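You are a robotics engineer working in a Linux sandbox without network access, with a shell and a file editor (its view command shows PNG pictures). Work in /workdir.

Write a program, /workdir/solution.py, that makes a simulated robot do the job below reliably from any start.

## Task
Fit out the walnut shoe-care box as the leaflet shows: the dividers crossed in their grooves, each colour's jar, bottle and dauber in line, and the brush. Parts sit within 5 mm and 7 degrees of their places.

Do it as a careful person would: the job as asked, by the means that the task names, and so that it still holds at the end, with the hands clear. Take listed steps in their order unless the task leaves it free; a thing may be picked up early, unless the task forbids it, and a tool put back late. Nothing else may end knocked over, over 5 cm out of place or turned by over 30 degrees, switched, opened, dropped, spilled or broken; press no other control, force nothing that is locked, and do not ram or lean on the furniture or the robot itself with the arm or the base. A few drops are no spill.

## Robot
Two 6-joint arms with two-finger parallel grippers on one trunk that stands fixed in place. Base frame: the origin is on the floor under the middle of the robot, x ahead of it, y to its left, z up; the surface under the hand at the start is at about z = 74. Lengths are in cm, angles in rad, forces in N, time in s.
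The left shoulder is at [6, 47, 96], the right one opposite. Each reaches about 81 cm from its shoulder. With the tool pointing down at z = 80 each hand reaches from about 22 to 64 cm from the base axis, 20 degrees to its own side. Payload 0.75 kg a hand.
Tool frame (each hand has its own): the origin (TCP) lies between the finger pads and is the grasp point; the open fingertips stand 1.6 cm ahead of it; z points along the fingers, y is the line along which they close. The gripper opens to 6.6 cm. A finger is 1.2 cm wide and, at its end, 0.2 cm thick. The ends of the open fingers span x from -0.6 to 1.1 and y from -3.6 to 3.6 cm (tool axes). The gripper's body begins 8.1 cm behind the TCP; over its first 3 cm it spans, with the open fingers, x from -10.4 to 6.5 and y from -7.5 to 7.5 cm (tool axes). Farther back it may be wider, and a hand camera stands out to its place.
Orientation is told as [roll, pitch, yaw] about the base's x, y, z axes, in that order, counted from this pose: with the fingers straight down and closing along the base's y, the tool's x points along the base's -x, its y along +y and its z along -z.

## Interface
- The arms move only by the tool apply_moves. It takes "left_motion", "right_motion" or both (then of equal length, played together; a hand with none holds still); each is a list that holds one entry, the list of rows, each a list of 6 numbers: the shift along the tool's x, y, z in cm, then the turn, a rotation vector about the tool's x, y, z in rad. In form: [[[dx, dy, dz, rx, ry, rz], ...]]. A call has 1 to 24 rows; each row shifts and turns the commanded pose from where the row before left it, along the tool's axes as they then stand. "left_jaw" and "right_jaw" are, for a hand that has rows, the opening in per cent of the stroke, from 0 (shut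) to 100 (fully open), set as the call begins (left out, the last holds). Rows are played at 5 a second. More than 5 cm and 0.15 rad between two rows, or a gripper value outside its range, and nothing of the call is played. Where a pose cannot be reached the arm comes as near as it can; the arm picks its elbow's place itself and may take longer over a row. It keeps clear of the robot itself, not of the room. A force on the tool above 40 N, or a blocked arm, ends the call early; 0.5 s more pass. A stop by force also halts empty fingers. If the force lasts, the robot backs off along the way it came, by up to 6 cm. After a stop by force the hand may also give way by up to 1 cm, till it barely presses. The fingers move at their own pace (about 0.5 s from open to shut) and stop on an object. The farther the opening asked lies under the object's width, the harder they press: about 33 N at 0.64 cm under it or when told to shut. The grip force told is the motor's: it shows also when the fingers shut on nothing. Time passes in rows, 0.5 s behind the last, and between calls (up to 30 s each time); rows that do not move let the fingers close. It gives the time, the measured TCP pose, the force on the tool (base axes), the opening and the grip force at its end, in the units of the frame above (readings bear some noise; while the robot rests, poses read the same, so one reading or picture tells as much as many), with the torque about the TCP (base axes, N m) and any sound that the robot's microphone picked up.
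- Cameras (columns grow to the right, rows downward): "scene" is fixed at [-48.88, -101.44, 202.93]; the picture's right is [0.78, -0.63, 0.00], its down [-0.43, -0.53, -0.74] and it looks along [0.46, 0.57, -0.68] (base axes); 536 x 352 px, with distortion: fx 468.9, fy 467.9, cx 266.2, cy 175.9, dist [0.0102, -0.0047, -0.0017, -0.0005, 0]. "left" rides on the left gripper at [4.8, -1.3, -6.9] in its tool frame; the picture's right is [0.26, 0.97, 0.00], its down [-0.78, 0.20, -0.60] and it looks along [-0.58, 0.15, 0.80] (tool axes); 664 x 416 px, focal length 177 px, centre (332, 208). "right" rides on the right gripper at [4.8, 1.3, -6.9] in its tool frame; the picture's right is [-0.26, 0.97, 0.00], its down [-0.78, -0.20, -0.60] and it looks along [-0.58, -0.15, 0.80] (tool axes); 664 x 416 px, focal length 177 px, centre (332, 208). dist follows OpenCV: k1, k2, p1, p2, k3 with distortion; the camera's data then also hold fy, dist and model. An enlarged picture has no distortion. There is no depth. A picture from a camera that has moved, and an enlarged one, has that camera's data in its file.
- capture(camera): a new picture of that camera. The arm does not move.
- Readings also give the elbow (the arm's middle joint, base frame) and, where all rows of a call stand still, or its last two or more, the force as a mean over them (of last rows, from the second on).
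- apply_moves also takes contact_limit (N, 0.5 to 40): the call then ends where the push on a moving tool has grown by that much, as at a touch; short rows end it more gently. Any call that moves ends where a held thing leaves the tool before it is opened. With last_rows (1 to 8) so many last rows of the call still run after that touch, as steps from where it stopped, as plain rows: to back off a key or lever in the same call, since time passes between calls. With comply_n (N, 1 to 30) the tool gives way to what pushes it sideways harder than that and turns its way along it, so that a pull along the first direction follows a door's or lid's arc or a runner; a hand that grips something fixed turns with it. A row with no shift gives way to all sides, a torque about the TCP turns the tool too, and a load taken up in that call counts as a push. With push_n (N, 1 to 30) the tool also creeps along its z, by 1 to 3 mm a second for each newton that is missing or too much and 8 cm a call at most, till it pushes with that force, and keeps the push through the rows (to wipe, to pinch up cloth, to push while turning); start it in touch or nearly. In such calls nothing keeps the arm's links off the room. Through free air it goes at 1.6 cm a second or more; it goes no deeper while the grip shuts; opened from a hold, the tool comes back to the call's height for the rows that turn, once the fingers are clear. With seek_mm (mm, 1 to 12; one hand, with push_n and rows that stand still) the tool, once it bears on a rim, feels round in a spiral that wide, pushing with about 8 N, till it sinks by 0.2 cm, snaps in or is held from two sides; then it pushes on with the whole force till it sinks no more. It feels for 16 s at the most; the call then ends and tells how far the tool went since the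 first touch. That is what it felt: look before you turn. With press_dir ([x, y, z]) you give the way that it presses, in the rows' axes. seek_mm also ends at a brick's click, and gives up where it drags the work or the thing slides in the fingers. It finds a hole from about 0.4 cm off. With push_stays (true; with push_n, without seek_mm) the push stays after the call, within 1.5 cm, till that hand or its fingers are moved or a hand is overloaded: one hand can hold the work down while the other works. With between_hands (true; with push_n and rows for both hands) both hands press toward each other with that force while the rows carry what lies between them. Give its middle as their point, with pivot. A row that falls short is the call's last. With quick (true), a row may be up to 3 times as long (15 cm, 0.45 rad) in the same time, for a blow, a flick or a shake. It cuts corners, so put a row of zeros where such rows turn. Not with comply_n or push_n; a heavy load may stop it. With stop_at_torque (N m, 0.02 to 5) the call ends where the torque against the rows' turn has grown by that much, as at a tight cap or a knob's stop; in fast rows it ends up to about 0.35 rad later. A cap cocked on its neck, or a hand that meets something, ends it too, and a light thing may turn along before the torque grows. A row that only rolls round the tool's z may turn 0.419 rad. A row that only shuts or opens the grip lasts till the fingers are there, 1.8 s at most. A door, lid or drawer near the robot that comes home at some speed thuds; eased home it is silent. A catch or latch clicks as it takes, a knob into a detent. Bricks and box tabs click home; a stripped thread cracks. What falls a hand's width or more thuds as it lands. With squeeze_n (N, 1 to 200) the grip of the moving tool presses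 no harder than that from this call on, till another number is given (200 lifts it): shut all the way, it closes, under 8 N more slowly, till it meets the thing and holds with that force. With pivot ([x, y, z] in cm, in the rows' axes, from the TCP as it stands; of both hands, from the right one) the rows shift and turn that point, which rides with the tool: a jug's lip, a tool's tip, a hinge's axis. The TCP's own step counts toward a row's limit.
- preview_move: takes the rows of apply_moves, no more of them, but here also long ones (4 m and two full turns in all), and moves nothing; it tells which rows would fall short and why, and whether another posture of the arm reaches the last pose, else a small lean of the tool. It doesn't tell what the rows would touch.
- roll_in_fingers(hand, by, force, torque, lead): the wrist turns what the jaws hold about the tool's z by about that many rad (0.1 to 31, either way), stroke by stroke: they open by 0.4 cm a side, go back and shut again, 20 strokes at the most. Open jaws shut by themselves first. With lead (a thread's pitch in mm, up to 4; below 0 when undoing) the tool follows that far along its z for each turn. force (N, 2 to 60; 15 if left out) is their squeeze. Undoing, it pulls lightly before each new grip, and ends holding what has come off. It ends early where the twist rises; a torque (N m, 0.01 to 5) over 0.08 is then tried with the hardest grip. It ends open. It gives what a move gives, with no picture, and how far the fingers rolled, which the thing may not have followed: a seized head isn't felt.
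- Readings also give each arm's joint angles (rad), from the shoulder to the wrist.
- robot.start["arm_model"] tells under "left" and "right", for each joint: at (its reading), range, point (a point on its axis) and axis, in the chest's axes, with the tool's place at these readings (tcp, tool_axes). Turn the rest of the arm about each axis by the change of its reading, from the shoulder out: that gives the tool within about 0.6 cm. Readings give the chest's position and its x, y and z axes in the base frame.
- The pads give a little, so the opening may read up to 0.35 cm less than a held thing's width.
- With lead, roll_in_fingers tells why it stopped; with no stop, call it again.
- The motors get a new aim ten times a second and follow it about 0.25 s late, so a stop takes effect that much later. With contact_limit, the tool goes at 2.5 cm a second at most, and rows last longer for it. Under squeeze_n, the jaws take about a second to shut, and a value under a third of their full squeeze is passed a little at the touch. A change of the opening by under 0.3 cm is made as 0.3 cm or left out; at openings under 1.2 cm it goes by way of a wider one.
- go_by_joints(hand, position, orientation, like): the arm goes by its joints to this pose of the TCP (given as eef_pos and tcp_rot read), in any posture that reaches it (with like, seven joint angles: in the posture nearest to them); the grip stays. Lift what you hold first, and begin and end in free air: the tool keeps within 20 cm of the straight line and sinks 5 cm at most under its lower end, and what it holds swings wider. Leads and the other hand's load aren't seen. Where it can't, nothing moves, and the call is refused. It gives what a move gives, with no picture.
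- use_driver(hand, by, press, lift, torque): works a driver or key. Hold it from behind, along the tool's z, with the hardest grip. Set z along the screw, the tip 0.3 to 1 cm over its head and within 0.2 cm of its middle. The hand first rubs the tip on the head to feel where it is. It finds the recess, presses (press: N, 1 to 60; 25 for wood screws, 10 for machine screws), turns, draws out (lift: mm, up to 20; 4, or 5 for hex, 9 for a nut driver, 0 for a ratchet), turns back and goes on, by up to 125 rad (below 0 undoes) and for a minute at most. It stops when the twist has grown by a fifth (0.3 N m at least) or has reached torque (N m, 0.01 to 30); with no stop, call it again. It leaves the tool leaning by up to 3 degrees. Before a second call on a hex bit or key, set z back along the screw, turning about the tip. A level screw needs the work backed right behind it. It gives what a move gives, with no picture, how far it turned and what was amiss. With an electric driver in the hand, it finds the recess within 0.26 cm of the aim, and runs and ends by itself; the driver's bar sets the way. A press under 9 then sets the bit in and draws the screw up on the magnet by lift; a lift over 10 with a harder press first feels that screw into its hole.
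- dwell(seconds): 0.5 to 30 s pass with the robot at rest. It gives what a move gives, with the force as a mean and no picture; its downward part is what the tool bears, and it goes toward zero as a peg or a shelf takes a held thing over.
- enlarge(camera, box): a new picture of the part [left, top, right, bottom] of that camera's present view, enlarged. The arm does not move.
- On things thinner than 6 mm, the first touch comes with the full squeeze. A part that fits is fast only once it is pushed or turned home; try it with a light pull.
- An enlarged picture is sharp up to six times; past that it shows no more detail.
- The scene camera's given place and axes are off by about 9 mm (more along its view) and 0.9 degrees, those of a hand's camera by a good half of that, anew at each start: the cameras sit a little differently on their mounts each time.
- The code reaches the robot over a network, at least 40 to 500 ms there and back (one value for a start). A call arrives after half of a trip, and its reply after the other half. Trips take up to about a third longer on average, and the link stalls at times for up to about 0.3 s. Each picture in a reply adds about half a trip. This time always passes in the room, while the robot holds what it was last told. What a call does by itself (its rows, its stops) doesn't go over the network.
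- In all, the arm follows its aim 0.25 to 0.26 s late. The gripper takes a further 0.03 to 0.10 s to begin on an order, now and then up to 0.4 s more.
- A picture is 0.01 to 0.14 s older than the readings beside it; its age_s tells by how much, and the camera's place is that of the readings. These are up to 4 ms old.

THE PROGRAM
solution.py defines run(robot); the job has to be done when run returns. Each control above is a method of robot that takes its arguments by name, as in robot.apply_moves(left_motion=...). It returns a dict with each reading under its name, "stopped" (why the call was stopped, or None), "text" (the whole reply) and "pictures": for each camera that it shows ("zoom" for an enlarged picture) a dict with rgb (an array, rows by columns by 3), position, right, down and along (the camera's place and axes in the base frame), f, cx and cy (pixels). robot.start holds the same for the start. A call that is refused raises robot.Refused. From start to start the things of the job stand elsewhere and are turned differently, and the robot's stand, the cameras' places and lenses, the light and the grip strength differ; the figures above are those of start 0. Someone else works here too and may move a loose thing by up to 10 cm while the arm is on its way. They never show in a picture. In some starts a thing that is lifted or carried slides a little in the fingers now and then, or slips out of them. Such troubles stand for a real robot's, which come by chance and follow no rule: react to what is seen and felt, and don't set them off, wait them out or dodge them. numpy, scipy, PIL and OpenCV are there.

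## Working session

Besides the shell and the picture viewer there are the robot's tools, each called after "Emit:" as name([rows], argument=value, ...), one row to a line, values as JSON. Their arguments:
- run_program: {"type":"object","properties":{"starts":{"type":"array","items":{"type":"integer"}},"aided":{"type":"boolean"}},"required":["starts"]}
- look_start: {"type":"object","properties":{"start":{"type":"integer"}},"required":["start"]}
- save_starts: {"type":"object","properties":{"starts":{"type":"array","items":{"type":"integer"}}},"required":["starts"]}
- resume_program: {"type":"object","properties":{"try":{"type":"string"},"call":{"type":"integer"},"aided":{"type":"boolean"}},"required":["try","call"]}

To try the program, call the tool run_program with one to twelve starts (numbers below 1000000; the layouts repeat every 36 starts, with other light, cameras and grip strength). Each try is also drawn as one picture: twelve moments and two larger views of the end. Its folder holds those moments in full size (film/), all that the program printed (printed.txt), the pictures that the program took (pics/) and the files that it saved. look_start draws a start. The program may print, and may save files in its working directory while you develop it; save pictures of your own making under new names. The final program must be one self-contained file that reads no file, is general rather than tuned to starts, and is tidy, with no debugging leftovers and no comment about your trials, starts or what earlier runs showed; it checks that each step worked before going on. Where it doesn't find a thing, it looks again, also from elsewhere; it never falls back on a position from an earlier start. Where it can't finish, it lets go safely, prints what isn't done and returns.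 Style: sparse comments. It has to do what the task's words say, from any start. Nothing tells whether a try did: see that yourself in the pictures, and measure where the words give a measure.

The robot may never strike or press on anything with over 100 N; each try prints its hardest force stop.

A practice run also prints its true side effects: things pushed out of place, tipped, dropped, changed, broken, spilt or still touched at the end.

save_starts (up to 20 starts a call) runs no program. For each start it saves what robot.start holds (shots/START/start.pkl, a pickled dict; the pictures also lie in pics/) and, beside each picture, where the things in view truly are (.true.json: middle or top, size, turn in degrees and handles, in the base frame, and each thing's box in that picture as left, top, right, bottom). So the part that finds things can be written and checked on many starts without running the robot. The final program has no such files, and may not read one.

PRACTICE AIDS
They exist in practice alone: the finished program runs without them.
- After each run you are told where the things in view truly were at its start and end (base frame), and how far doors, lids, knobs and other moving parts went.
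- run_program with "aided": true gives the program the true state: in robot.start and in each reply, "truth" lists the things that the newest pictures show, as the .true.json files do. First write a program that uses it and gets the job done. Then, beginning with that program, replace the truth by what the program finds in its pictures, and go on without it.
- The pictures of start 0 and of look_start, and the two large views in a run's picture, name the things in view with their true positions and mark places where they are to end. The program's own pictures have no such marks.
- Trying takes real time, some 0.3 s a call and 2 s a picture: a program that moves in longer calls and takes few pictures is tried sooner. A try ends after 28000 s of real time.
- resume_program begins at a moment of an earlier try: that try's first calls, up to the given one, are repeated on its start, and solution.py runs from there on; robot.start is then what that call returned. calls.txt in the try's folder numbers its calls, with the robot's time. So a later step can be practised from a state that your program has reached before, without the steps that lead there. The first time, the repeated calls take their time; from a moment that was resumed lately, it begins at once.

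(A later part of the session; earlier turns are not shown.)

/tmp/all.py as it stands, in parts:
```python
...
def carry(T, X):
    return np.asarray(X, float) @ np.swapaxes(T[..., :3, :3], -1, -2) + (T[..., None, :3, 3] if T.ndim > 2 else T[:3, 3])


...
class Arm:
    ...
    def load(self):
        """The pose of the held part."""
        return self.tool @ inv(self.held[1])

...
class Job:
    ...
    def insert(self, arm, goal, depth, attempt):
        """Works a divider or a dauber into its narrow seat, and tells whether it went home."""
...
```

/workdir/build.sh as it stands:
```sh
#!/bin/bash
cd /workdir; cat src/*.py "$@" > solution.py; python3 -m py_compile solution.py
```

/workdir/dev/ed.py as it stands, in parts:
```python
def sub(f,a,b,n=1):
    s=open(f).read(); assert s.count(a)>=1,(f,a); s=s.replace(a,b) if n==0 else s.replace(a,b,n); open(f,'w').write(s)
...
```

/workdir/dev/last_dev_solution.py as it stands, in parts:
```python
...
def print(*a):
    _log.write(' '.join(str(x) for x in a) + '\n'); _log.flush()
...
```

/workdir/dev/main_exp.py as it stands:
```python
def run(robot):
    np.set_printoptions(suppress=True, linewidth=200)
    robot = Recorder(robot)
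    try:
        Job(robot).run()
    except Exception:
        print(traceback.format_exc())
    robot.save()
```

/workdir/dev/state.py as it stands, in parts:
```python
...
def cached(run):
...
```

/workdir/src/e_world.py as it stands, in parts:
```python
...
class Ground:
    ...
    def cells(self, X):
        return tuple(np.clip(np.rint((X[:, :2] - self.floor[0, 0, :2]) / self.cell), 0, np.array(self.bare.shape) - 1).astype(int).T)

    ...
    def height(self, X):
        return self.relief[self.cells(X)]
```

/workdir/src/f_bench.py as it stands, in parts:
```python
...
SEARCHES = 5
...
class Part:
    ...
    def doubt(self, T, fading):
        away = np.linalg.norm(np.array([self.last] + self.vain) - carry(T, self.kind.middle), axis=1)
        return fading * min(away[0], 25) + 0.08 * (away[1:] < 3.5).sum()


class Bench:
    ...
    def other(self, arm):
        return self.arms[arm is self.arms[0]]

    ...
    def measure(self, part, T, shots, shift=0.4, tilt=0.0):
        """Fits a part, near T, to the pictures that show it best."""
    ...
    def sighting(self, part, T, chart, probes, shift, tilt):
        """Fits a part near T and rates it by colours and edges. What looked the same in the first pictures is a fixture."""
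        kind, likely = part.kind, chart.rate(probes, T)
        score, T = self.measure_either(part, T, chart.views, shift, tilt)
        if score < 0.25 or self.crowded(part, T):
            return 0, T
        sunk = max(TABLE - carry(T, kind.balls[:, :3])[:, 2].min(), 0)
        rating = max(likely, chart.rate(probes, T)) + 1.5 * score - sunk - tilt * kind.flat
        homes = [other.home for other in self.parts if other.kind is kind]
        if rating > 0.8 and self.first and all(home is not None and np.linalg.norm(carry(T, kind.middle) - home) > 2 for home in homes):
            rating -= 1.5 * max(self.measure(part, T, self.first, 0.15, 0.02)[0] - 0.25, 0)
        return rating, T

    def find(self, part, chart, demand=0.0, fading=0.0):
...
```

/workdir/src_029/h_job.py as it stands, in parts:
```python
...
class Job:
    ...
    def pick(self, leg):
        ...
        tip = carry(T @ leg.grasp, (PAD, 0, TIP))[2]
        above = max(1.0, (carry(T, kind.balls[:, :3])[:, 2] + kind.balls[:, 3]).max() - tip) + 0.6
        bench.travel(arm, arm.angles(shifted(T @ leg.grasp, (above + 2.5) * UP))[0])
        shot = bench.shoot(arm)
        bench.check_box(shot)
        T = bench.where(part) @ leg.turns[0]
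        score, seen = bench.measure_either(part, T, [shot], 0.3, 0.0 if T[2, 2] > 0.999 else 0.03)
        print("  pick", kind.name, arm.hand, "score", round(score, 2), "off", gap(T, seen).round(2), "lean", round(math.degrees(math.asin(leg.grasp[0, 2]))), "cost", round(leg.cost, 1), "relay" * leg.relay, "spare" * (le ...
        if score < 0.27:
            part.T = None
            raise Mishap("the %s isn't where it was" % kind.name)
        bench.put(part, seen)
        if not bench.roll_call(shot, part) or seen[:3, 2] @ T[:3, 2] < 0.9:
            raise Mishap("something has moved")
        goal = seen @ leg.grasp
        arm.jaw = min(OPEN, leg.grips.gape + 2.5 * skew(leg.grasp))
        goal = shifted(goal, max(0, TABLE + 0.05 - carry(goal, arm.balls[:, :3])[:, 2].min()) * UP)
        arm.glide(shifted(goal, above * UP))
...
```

View /workdir/runs/041_start2062/film.png

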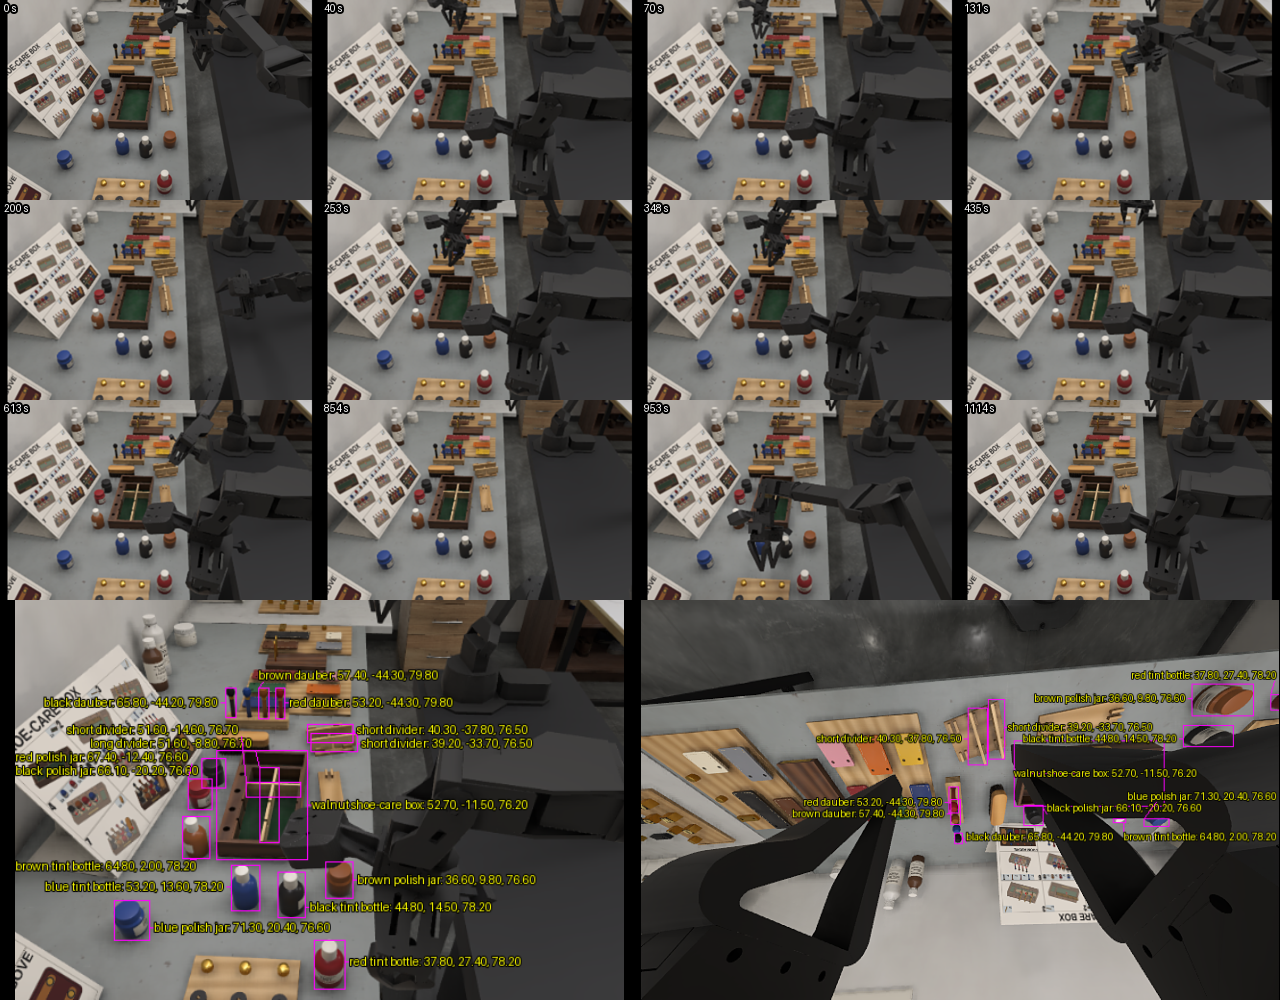

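```bash
cd /workdir && cat dev/t59.py && cat dev/cases.py | head -60 && grep -n "STOP" -A1 runs/041_start2062/log.txt | cut -c1-400 && python3 - <<'E'
import pickle,glob,numpy as np,json
# extent of the parts' start places
P=[]
for f in glob.glob('shots/*/pics/*scene.true.json')+glob.glob('shots/*/*scene*.true.json'):
    d=json.load(open(f))
    d=d if isinstance(d,list) else d.get('things',d)
    for t in d:
        P.append((t['name'],*t['centre']))
import collections
D=collections.defaultdict(list)
for n,*c in P: D[n].append(c)
for n,c in D.items(): c=np.array(c); print(n,len(c),c.min(0),c.max(0))
E
```

```text
from cases import *
ims=[]
for run in sys.argv[1:]:
    b=cached(run); r=b.ground.relief
    A=cv2.applyColorMap(np.uint8(np.clip(r*16,0,255)),cv2.COLORMAP_JET)[::-1,::-1]; ims.append(cv2.resize(A,None,fx=1.4,fy=1.4,interpolation=cv2.INTER_NEAREST))
    print(run); print(b.ground.height(np.array([(x,y,0) for x in range(40,62,3) for y in range(44,64,2)],float)).reshape(8,-1).round())
P=pictures(sys.argv[1])
for k in (4,217): ims.append(cv2.resize(cv2.imdecode(P[k-1][1]['rgb'],1)[...,::-1],ims[0].shape[1::-1]))
cv2.imwrite('/workdir/view/a.png',np.vstack([np.hstack(ims[:2]),np.hstack(ims[2:])]))
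from state import *
import re,os
def rating(o,name):
    t=o.getvalue().strip().split('\n')[-1]
    return t.split(name)[1].split()[1] if name in t else '-'
def listing():
    out=[]
    for d in sorted(glob.glob('/workdir/runs/0[2-9][0-9]_*')):
        if d[14:17]<'021' or not os.path.exists(d+'/log.txt'): continue
        pic=0; seen=set(); last=None; start=None; prev=-9
        for l in open(d+'/log.txt').read().split('\n'):
            m=re.search(r'picture (\d+)',l)
            if m: pic=int(m.group(1))
            m=re.match(r'\s+find (\D+) (\d+) (.*)',l)
            if m and int(m.group(2))>1:
                if m.group(1) not in seen: out.append((d[14:],m.group(1),pic))
                seen.add(m.group(1))
    return out
def T_of(t,kind):
    return np.array(t['centre'])
def build(run,name,pic):
    f=f'/workdir/dev/cache/case_{run}_{pic}.pkl'
    b=cached(run); P=pictures(run)
    g=f'/workdir/dev/cache/cam_{run}.pkl'
    if os.path.exists(g):
        for a,(a.mount,a.cast,a.level) in []: pass
        for a,v in zip(b.arms,pickle.load(open(g,'rb'))): a.mount,a.cast,a.level=v
        b.learnt=1; b.calibration.covariance*=0.02
    with contextlib.redirect_stdout(io.StringIO()):
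        first=shots_of(b,P,range(1,21))
    pickle.dump([(a.mount,a.cast,a.level) for a in b.arms],open(g,'wb'))
    def truth_at(k):
        D={}
        for j in range(k):
            L=P[j][3]; sh=[t for t in L if t['name']=='short divider']
            for t in L: D[t['name'].replace(' polish','').replace(' tint','')]=t
            if len(sh)==3 or 'shorts' not in D: D['shorts']=sh
            elif sh and j>=k-3: D['some']=sh
        return D
    D0,D=truth_at(20),truth_at(pic)
    if 'walnut shoe-care box' not in D: return None
    def boxT(t): return planar(*t['centre'][:2],TABLE,np.radians(t['yaw']+90))
    off=b.box@inv(boxT(D0['walnut shoe-care box']))

    for p in b.parts: p.home=None if p.T is None else p.last
    b.calibration.put_box(off@boxT(D['walnut shoe-care box']),0.3,0.02)
    part=None; shorts=list(D['shorts']); want=[]
    seats=[s for step in STEPS for s in step]
    for p in b.parts:
        if p.kind is SHORT:
            if not shorts: continue
            t=min(shorts,key=lambda t:np.linalg.norm(carry(off,t['centre'])-p.last)); shorts.remove(t)
        else: t=D.get(p.kind.name) or D.get('shoe brush') if p.kind is BRUSH else D.get(p.kind.name)
        if t is None: continue
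        c=carry(off,t['centre']); p.truth=c,t['tilt']
        s=[s for s in seats if s.kind is p.kind and np.linalg.norm(carry(b.where(s),p.kind.middle)-c)<0.9 and t['tilt']<8]
        if s: b.put(p,b.where(s[0])); p.seat=s[0]
        elif np.linalg.norm(c-p.last)>1.5 and p.kind.name!=name:
            if t['tilt']<8 and p.kind.round: b.put(p,pose(c-p.kind.middle))
            else: p.T=None
279:   STOP 338 stopped in row 6 (left hand): the arm was blocked (hand on something outside); the commanded pose is now the measured one
280-MISHAP stopped in row 6 (left hand): the arm was blocked (hand on something outside); the commanded pose is now the measured one opening 6.61 [44.9 65.5 81.7]
281:   STOP 340 stopped in row 14 (left hand): the arm was blocked (hand on something outside); the commanded pose is now the measured one
282-MISHAP stopped in row 14 (left hand): the arm was blocked (hand on something outside); the commanded pose is now the measured one opening 6.58 [44.6 64.1 94.1]
--
310:   STOP 389 stopped in row 13 (left hand): the force on the tool passed its limit at 40 N (the readings are from after the stop); the commanded pose is now the measured one
311-MISHAP stopped in row 13 (left hand): the force on the tool passed its limit at 40 N (the readings are from after the stop); the commanded pose is now the measured one opening 6.61 [46.6 52.8 88.8]
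walnut shoe-care box 196 [ 40.5 -14.3  76.2] [53.9  9.8 76.2]
long divider 196 [ 25.8 -15.9  76.5] [39.1 10.3 76.5]
short divider 588 [ 27.6 -44.   76.5] [ 43.3 -12.8  76.5]
black polish jar 195 [ 25.3 -21.6  76.6] [73.8 38.2 76.6]
black tint bottle 196 [25.5 -2.4 78.2] [69.9 39.5 78.2]
black dauber 196 [ 53.  -45.7  79.8] [ 74.7 -23.1  79.8]
brown polish jar 196 [24.6  3.4 76.6] [62.2 47.  76.6]
brown tint bottle 196 [ 37.8 -17.4  78.2] [67.9 47.1 78.2]
brown dauber 196 [ 44.8 -44.6  79.8] [ 66.7 -22.8  79.8]
red polish jar 196 [ 44.2 -17.5  76.6] [72.9 46.1 76.6]
red tint bottle 196 [22.8 11.4 78.2] [69.7 37.6 78.2]
red dauber 196 [ 40.6 -45.3  79.8] [ 62.7 -22.5  79.8]
blue polish jar 196 [ 26.1 -11.1  76.6] [74.8 38.8 76.6]
blue tint bottle 196 [ 26.5 -16.5  78.2] [72.4 38.2 78.2]
blue dauber 1 [ 55.8 -43.9  79.8] [ 55.8 -43.9  79.8]
```

View /workdir/start0/pics/000_scene.png

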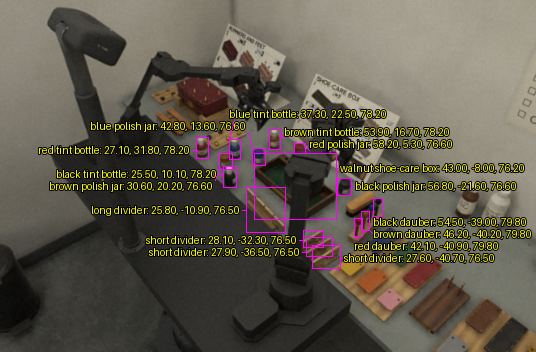

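```bash
cd /workdir/dev && cat state.py | head -70; sed -n 270,315p ../runs/041_start2062/log.txt | cut -c1-160; python3 - <<'E'
import pickle,numpy as np
R=pickle.load(open('/workdir/runs/041_start2062/rec.pkl','rb'))
for k in list(range(330,343))+list(range(384,392)):
    n,a,r=R['calls'][k-1]
    print(k,n,list(a)[:1],r.get('left_eef_pos'),r.get('left_tcp_rot'),r.get('left_ft_force'),r.get('stopped') and r['stopped'][:60])
E
```

```text
from lib import *
import io,contextlib
class Fake:
    def __init__(self,start): self.start=start
class Replay:
    """Gives the recorded replies in order."""
    def __init__(self,R): self.start,self.calls,self.i=R['start'],R['calls'],0
    def __getattr__(self,name):
        def call(**k):
            n,_,r=self.calls[self.i]; self.i+=1; assert n==name,(n,name,self.i)
            r=dict(r); r['pictures']={c:dict(p,rgb=cv2.imdecode(p['rgb'],1)) for c,p in r['pictures'].items()}
            return r
        return call
def surveyed(run):
    """The bench after the survey of a recorded run, from its pictures."""
    R=pickle.load(open(glob.glob(f'/workdir/runs/{run}')[0]+'/rec.pkl','rb'))
    b=Bench(Fake(R['start'])); takes={h:[] for h in HANDS}; order=[]
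    for n,k,r in R['calls']:
        if n=='apply_moves': b.arms['right_motion' in k].note(r)
        if n=='capture' and len(order)<20:
            h=k['camera']; a=b.arms[HANDS.index(h)]; p=r['pictures'][h]
            takes[h].append((dict(p,rgb=cv2.imdecode(p['rgb'],1)),a.now,a.opening)); order.append(h)
    with contextlib.redirect_stdout(io.StringIO()):
        shots=[]
        for a in b.arms:
            learn_camera(a,takes[a.hand][:6]); shots+=[Shot(a,*k) for k in takes[a.hand]]
        b.find_box(shots)
        for v in shots: v.refresh()
        chart=Chart(shots); b.ground=Ground(chart,b.box)
        for p in b.parts: b.find(p,chart)
    b.racks=[(p.kind.rack,shifted(p.T,(0,0,TABLE-p.T[2,3]))) for p in b.parts if p.T is not None and p.kind.rack]
    b.ground.explain(b.things())
    return b
def cached(run):
    f=f'/workdir/dev/cache/{run}.pkl'
    if not glob.glob(f):
        b=surveyed(run)
        pickle.dump(dict(start=b.arms[0].robot.start,place=b.calibration.place,parts=[p.T for p in b.parts],ground=b.ground.__dict__,errors=[a.error for a in b.arms]),open(f,'wb'))
    S=pickle.load(open(f,'rb')); b=Bench(Fake(S['start'])); b.calibration.place=S['place']
    for a,e in zip(b.arms,S['errors']): a.error=e
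    for p,T in zip(b.parts,S['parts']):
        if T is not None: b.put(p,T)
    b.racks=[(p.kind.rack,shifted(p.T,(0,0,TABLE-p.T[2,3]))) for p in b.parts if p.T is not None and p.kind.rack]
    b.ground=Ground.__new__(Ground); b.ground.__dict__.update(S['ground'])
    return b
def pictures(run):
    R=pickle.load(open(glob.glob(f'/workdir/runs/{run}')[0]+'/rec.pkl','rb')); out=[]; op={h:6.6 for h in HANDS}
    for n,k,r in R['calls']:
        for h in HANDS: op[h]=r.get(h+'_opening',op[h])
        if n=='capture': out.append((k['camera'],r['pictures'][k['camera']],op[k['camera']],r.get('truth',[])))
    return out
def shots_of(b,P,numbers):
    """Shots from recorded pictures; the cameras are learnt from the survey's."""
    def take(k):
        hand,p,opening,_=P[k-1]; arm=b.arms[HANDS.index(hand)]
        return arm,(dict(p,rgb=cv2.imdecode(p['rgb'],1)),arm.links.solve(picture_pose(p)@inv(arm.given_mount))[0],opening)
    if not getattr(b,'learnt',0):
        b.learnt=1; b.calibration.covariance*=0.02
        for arm,first in zip(b.arms,(1,7)): learn_camera(arm,[take(k)[1] for k in range(first,first+6)])
    return [Shot(a,*t) for a,t in map(take,numbers)]
def seat_all(b,n):
    seats=[s for step in STEPS for s in step][:n]
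    for s in seats:
        p=next(p for p in b.parts if p.kind is s.kind and p.seat is None); b.put(p,b.where(s)); p.seat=s
   find short divider 28 1.02 0 [38.35 50.15 77.5   0.03 -0.74 -0.67]
   [call 327 picture 130]
   [call 329 picture 131]
   [call 332 picture 132]
   box fit 0.55 0.51 772 [-0.161 -0.194  0.155 -0.003  0.003 -0.001]
   find short divider 28 1.19 0 [47.64 54.65 74.69  0.01 -1.    0.02]
   [call 336 picture 133]
   box fit 0.41 0.38 612 [-0.003  0.031 -0.055  0.001 -0.002 -0.001]
   find short divider 28 1.21 0 [47.63 54.71 74.77 -0.   -1.   -0.01]
   STOP 338 stopped in row 6 (left hand): the arm was blocked (hand on something outside); the commanded pose is now the measured one
MISHAP stopped in row 6 (left hand): the arm was blocked (hand on something outside); the commanded pose is now the measured one opening 6.61 [44.9 65.5 81.7]
   STOP 340 stopped in row 14 (left hand): the arm was blocked (hand on something outside); the commanded pose is now the measured one
MISHAP stopped in row 14 (left hand): the arm was blocked (hand on something outside); the commanded pose is now the measured one opening 6.58 [44.6 64.1 94.1]
   [call 343 picture 134]
   [call 345 picture 135]
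   box fit 0.56 0.52 773 [-0.102 -0.154  0.128 -0.002  0.001 -0.001]
   [call 348 picture 136]
   find short divider 28 0.76 0 [47.72 63.35 76.53 -0.29 -0.62 -0.73]
   [call 351 picture 137]
   box fit 0.42 0.41 617 [ 0.285  0.055 -0.155  0.001  0.002  0.004]
   find short divider 28 1.05 0 [46.4  51.18 77.76  0.13  0.51  0.85]
   [call 354 picture 138]
   find short divider 28 0.66 0 [47.17 35.34 75.93  0.    0.    1.  ]
   [call 358 picture 139]
   find short divider 28 0.85 0 [46.66 36.32 77.19  0.17 -0.39  0.9 ]
   [call 362 picture 140]
   find short divider 28 0.81 0 [47.33 29.58 74.4  -0.05  1.   -0.08]
   [call 364 picture 141]
   [call 366 picture 142]
   [call 368 picture 143]
   [call 370 picture 144]
   [call 372 picture 145]
   [call 374 picture 146]
   [call 377 picture 147]
   [call 379 picture 148]
   [call 381 picture 149]
   [call 383 picture 150]
   [call 385 picture 151]
   [call 387 picture 152]
   find short divider 28 0.81 0 [ 34.79 -34.58  76.64   0.     0.     1.  ]
   STOP 389 stopped in row 13 (left hand): the force on the tool passed its limit at 40 N (the readings are from after the stop); the commanded pose is now the 
MISHAP stopped in row 13 (left hand): the force on the tool passed its limit at 40 N (the readings are from after the stop); the commanded pose is now the measu
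   [call 392 picture 153]
   [call 394 picture 154]
   [call 396 picture 155]
   find short divider 28 1.06 0 [46.29 54.72 78.1   0.09  0.56  0.83]
330 apply_moves ['left_motion'] [36.41, 51.54, 98.8] [0.229, -0.162, -1.286] [2.6, -0.3, 0.8] None
331 apply_moves ['left_motion'] [36.38, 51.53, 98.76] [0.241, -0.149, -1.36] [2.4, 0.4, -0.8] None
332 capture ['camera'] None None None None
333 apply_moves ['left_motion'] [37.14, 56.32, 96.19] [-0.3, 0.091, 0.581] [-3.4, -2.4, -0.8] None
334 apply_moves ['left_motion'] [37.2, 61.83, 93.71] [0.447, 0.373, 2.573] [-3.6, -2.1, 0.3] None
335 apply_moves ['left_motion'] [36.21, 66.79, 91.58] [0.676, -0.508, -2.456] [-3.4, -4.1, -0.5] None
336 capture ['camera'] None None None None
337 apply_moves ['left_motion'] [44.82, 63.99, 81.89] [0.047, 0.056, 2.133] [-14.0, 15.6, 21.0] None
338 apply_moves ['left_motion'] [46.16, 65.82, 81.68] [-0.063, -0.01, 1.852] [2.5, 2.4, 2.3] stopped in row 6 (left hand): the arm was blocked (hand on s
339 apply_moves ['left_motion'] [46.1, 65.63, 85.06] [-0.063, -0.007, 1.85] [0.0, 0.2, -2.5] None
340 apply_moves ['left_motion'] [45.89, 64.39, 94.03] [0.017, -0.064, 1.075] [-0.1, 2.3, 1.3] stopped in row 14 (left hand): the arm was blocked (hand on 
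341 apply_moves ['left_motion'] [45.69, 64.22, 96.81] [0.01, -0.058, 1.084] [0.8, 1.3, -2.7] None
342 apply_moves ['left_motion'] [45.82, 50.53, 98.12] [0.009, 0.11, 0.066] [0.7, 0.5, -1.4] None
384 apply_moves ['right_motion'] [31.08, 41.74, 106.03] [0.019, -0.152, -0.236] [2.1, -0.5, 0.6] None
385 capture ['camera'] None None None None
386 apply_moves ['right_motion'] [31.05, 41.77, 106.03] [0.019, -0.152, -0.236] [2.0, -1.1, 0.4] None
387 capture ['camera'] None None None None
388 apply_moves ['right_motion'] [31.02, 41.78, 106.07] [0.019, -0.154, -0.236] [0.6, -0.5, -0.2] None
389 apply_moves ['left_motion'] [47.88, 52.83, 88.86] [-0.098, -0.056, 1.115] [6.6, 1.2, 6.8] stopped in row 13 (left hand): the force on the tool passed 
390 apply_moves ['left_motion'] [47.44, 52.77, 91.89] [-0.089, -0.056, 1.105] [0.1, -0.6, -2.1] None
391 apply_moves ['left_motion'] [50.2, 54.86, 99.2] [0.026, -0.089, 0.127] [-3.9, -0.7, -0.9] None
```

```bash
cd /workdir/dev && cat > t60.py <<'E'
from cases import *
ims=[]
for run in sys.argv[1:]:
    b=cached(run); r=b.ground.relief
    A=cv2.applyColorMap(np.uint8(np.clip(r*12,0,255)),cv2.COLORMAP_JET)
    for p in b.parts:
        if p.T is not None:
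            i,j=b.ground.cells(p.last[None]); cv2.circle(A,(int(j[0]),int(i[0])),5,(255,255,255),-1)
    A=A[::-1,::-1]; ims.append(cv2.resize(A,None,fx=1.4,fy=1.4,interpolation=cv2.INTER_NEAREST))
    if run==sys.argv[1]: print(run); print(b.ground.height(np.array([(x,y,0) for x in range(34,62,3) for y in range(30,64,2)],float)).reshape(10,-1).round())
cv2.imwrite('/workdir/view/a.png',np.vstack([np.hstack(ims[k:k+2]) for k in range(0,len(ims),2)]))
E
python3 t60.py 041_start2062 041_start2015 041_start2022 041_start2053 041_start2065 041_start2094
```

```text
041_start2062
[[ 0.  0.  0.  0.  0.  0.  0.  0.  8.  8.  8.  6.  6.  5.  5.  3.  3.]
 [ 0.  0.  0.  0.  0.  0.  0.  0. 10. 10. 10.  8.  8.  5.  5.  3.  3.]
 [ 0.  0.  0.  0.  0.  0.  0.  2. 10. 10. 10.  8.  8.  6.  5.  5.  5.]
 [ 0.  0.  0.  0.  0.  0.  0.  2.  5.  5.  5.  5.  5.  5.  5.  5.  5.]
 [ 0.  2.  2.  2.  0. 13. 13. 18. 18. 18. 18. 18. 18. 18. 18. 18. 18.]
 [ 5.  5.  2.  2.  0. 18. 18. 18. 18. 18. 18. 18. 18. 18. 18. 18. 18.]
 [ 5.  5.  2.  2.  0. 18. 18. 18. 18. 18. 18. 18. 18. 18. 18. 18. 18.]
 [ 3.  2.  0.  0.  0. 18. 18. 18. 18. 18. 18. 18. 18. 18. 18. 18. 18.]
 [ 3.  2.  0.  0.  0. 18. 18. 18. 18. 18. 18. 18. 18. 18. 18. 18. 18.]
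 [ 0.  0.  0.  0.  0. 10. 14. 14. 14. 14. 14. 14. 14. 14. 18. 18. 18.]]
```

View /workdir/view/a.png

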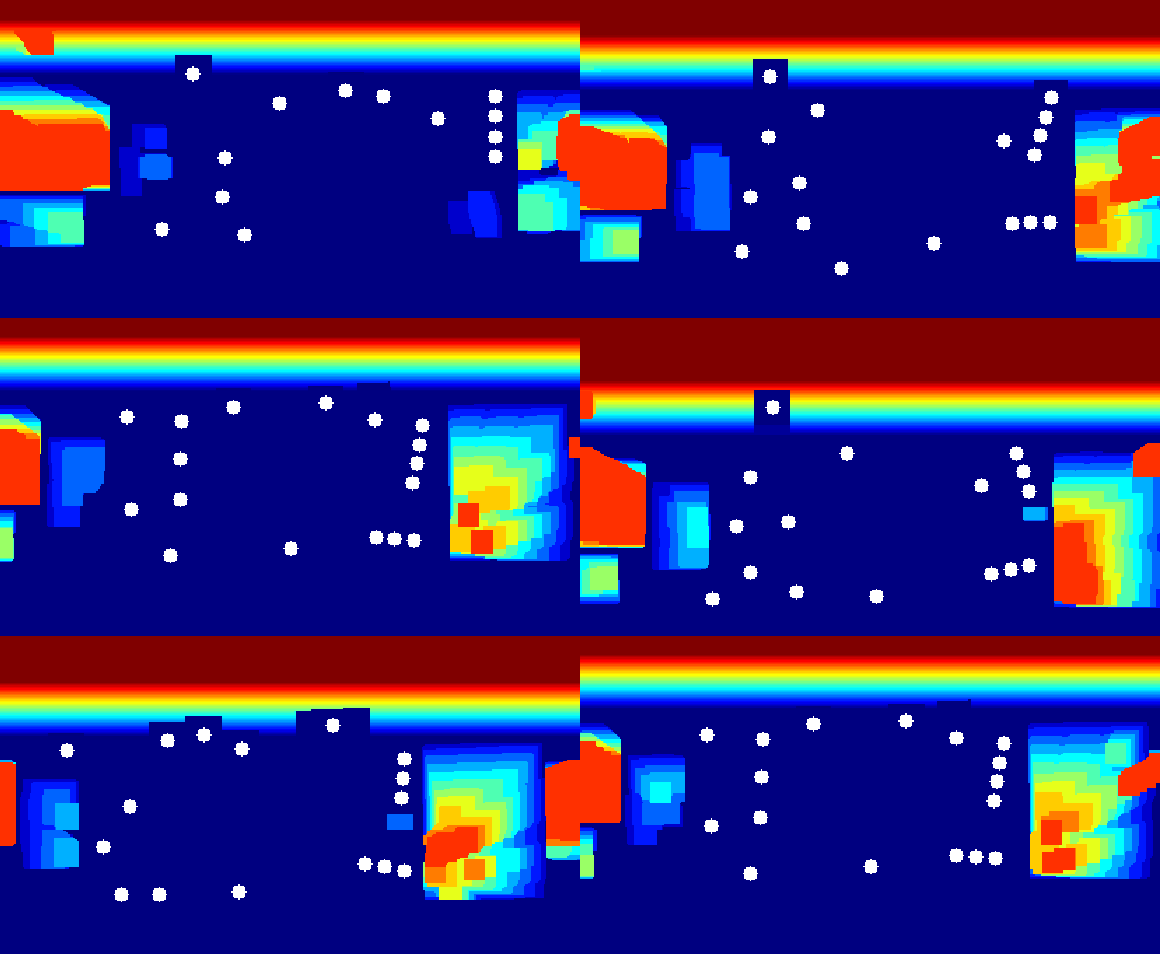

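```bash
cd /workdir && rm -rf src_041 && cp -r src src_041 && cat dev/ed.py && cat dev/t49.py && cat > /tmp/e.py <<'E'
import sys; sys.path.insert(0,'/workdir/dev')
from ed import *
sub(B,'''        return fading * min(away[0], 25) + 0.08 * (away[1:] < 3.5).sum()
''','''        far = 0 if self.home is None else 0.015 * max(away[0] - 30, 0)
        return fading * min(away[0], 25) + far + 0.08 * (away[1:] < 3.5).sum()
''')
sub(B,'''What looked the same in the first pictures is a fixture."""''','''What stood there in the first pictures is a fixture."""''')
sub(B,'''        homes = [other.home for other in self.parts if other.kind is kind]
        if rating > 0.8 and self.first and all(home is not None and np.linalg.norm(carry(T, kind.middle) - home) > 2 for home in homes):
            rating -= 1.5 * max(self.measure(part, T, self.first, 0.15, 0.02)[0] - 0.25, 0)
        return rating, T
''','''        if self.first:
            middle, homes = carry(T, kind.middle), [other.home for other in self.parts if other.kind is kind]
            rating -= 0.03 * max(self.ground.height(middle[None])[0] - kind.size[2] - 1, 0)
            if rating > 0.7 and all(home is not None and np.linalg.norm(middle - home) > 2 for home in homes):
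                rating -= 1.5 * max(self.measure(part, T, self.first, 0.15, 0.02)[0] - 0.25, 0)
        return rating, T
''')
sub(J,'''        if score < 0.27:
''','''        if score < 0.27 - 0.025 * (SEARCHES - part.searches):
''')
E
python3 /tmp/e.py && ./build.sh dev/hook.py dev/main_exp.py
```

```text
def sub(f,a,b,n=1):
    s=open(f).read(); assert s.count(a)>=1,(f,a); s=s.replace(a,b) if n==0 else s.replace(a,b,n); open(f,'w').write(s)
A,S,V,D,W,B,P,J=['/workdir/src/'+n+'.py' for n in 'a_geometry b_shapes c_vision d_arm e_world f_bench g_plan h_job'.split()]
from cases import *
sel=sys.argv[1] if len(sys.argv)>1 else '.'
half=int(sys.argv[2]) if len(sys.argv)>2 else -1
for n,(run,name,pic) in enumerate(listing()):
    if not re.search(sel,run+' '+name) or half>=0 and n%2!=half: continue
    r=build(run,name,pic)
    if r is None: continue
    b,part,shots,c=r
    if run=='027_start33': part.vain=[part.truth[0]]*2
    t0=time.time(); o=io.StringIO(); chart=Chart(shots,c[:2]-21,c[:2]+21)
    with contextlib.redirect_stdout(o): ok=b.find(part,chart,0,0.01)
    t1=time.time()-t0
    tr=getattr(part,'truth',None); w=rating(o,name)
    msg='%-12s %-14s %s'%(run,name,w)
    if ok and tr: T=b.where(part); msg+=' err %.1f tilt %d/%d'%(np.linalg.norm(carry(T,part.kind.middle)-tr[0]),np.degrees(np.arccos(min(1,T[2,2]))),tr[1])
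    elif not ok: msg+=' NOT FOUND (%.0f away)'%(np.linalg.norm(tr[0][:2]-c[:2]) if tr else -1)
    neg=[]
    if os.environ.get('NEG'):
        if tr and not ok and part.kind.round and tr[1]<8: b.put(part,pose(tr[0]-part.kind.middle))
        for kind in ([LONG,SHORT,JARS[0],DAUBERS[0],BRUSH],[SHORT,JARS[1],DAUBERS[1],BOTTLES[0]])[n//2%2]:
            if part.T is None and kind is part.kind: continue
            g=Part(kind); g.last=part.last; o=io.StringIO()
            with contextlib.redirect_stdout(o): g.home=g.last+99; b.find(g,chart,0,0.01)
            neg.append('%s %s%s'%(kind.name,rating(o,kind.name),'!!' if g.T is not None else ''))
    print(msg,'%.0fs'%t1,' | '.join(neg),flush=True)
```

```bash
cd /workdir/dev && sed -n 60,80p cases.py; nproc; (timeout 560 python3 t49.py '^0(2[7-9]|30|40)' 0 > /tmp/a0.txt 2>&1 &) ; timeout 560 python3 t49.py '^0(2[7-9]|30|40)' 1 > /tmp/a1.txt 2>&1; sleep 5; cat /tmp/a0.txt /tmp/a1.txt | sort | cut -c1-100
```

```text
            else: p.T=None
    with contextlib.redirect_stdout(io.StringIO()):
        shots=shots_of(b,P,range(pic-2,pic+1))
        for s in shots:
            try: b.anchor(s)
            except BoxMoved: pass
    # where the views were aimed
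    A=sum(np.eye(3)-np.outer(s.tool[:3,2],s.tool[:3,2]) for s in shots)+np.diag([0,0,9.]); v=sum((np.eye(3)-np.outer(s.tool[:3,2],s.tool[:3,2]))@carry(s.tool,(2.5,0,0)) for s in shots)+np.array([0,0,9*77.])
    centre=np.linalg.solve(A,v)
    cands=[p for p in b.parts if p.kind.name==name and (p.seat is None or name!='short divider')]
    if not cands: return None
    part=min(cands,key=lambda p:np.linalg.norm(getattr(p,'truth',(p.last,))[0]-centre))
    part.T=part.seat=None; part.last=centre+2*UP
    b.first=first
    for s in first: s.arm.error,e=cached(run).arms[b.arms.index(s.arm)].error,s.arm.error; s.refresh(); s.arm.error=e
    return b,part,shots,centre
2
027_start1   black dauber   1.58 err 0.5 tilt 87/87 2s 
027_start1   short divider  1.88 err 0.3 tilt 89/73 12s 
027_start2   black jar      1.32 err 0.3 tilt 50/51 28s 
027_start33  short divider  1.43 err 0.1 tilt 0/0 11s 
027_start36  brush          1.48 11s 
027_start37  long divider   1.57 err 0.1 tilt 76/75 26s 
029_start54  blue dauber    1.53 1s 
029_start54  brown bottle   1.95 err 0.2 tilt 0/0 2s 
029_start60  brown jar      1.72 err 0.3 tilt 0/0 3s 
029_start61  red jar        1.59 err 0.2 tilt 0/0 3s 
029_start69  red bottle     2.01 err 0.0 tilt 0/0 3s 
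029_start70  brown bottle   1.81 err 0.2 tilt 0/0 2s 
040_start2030 black bottle   1.82 err 0.2 tilt 0/0 3s 
040_start2031 black bottle   1.38 err 0.1 tilt 0/0 13s 
040_start2062 short divider  -0.14 NOT FOUND (21 away) 0s 
040_start2133 brown jar      1.82 err 0.1 tilt 0/0 2s 
```

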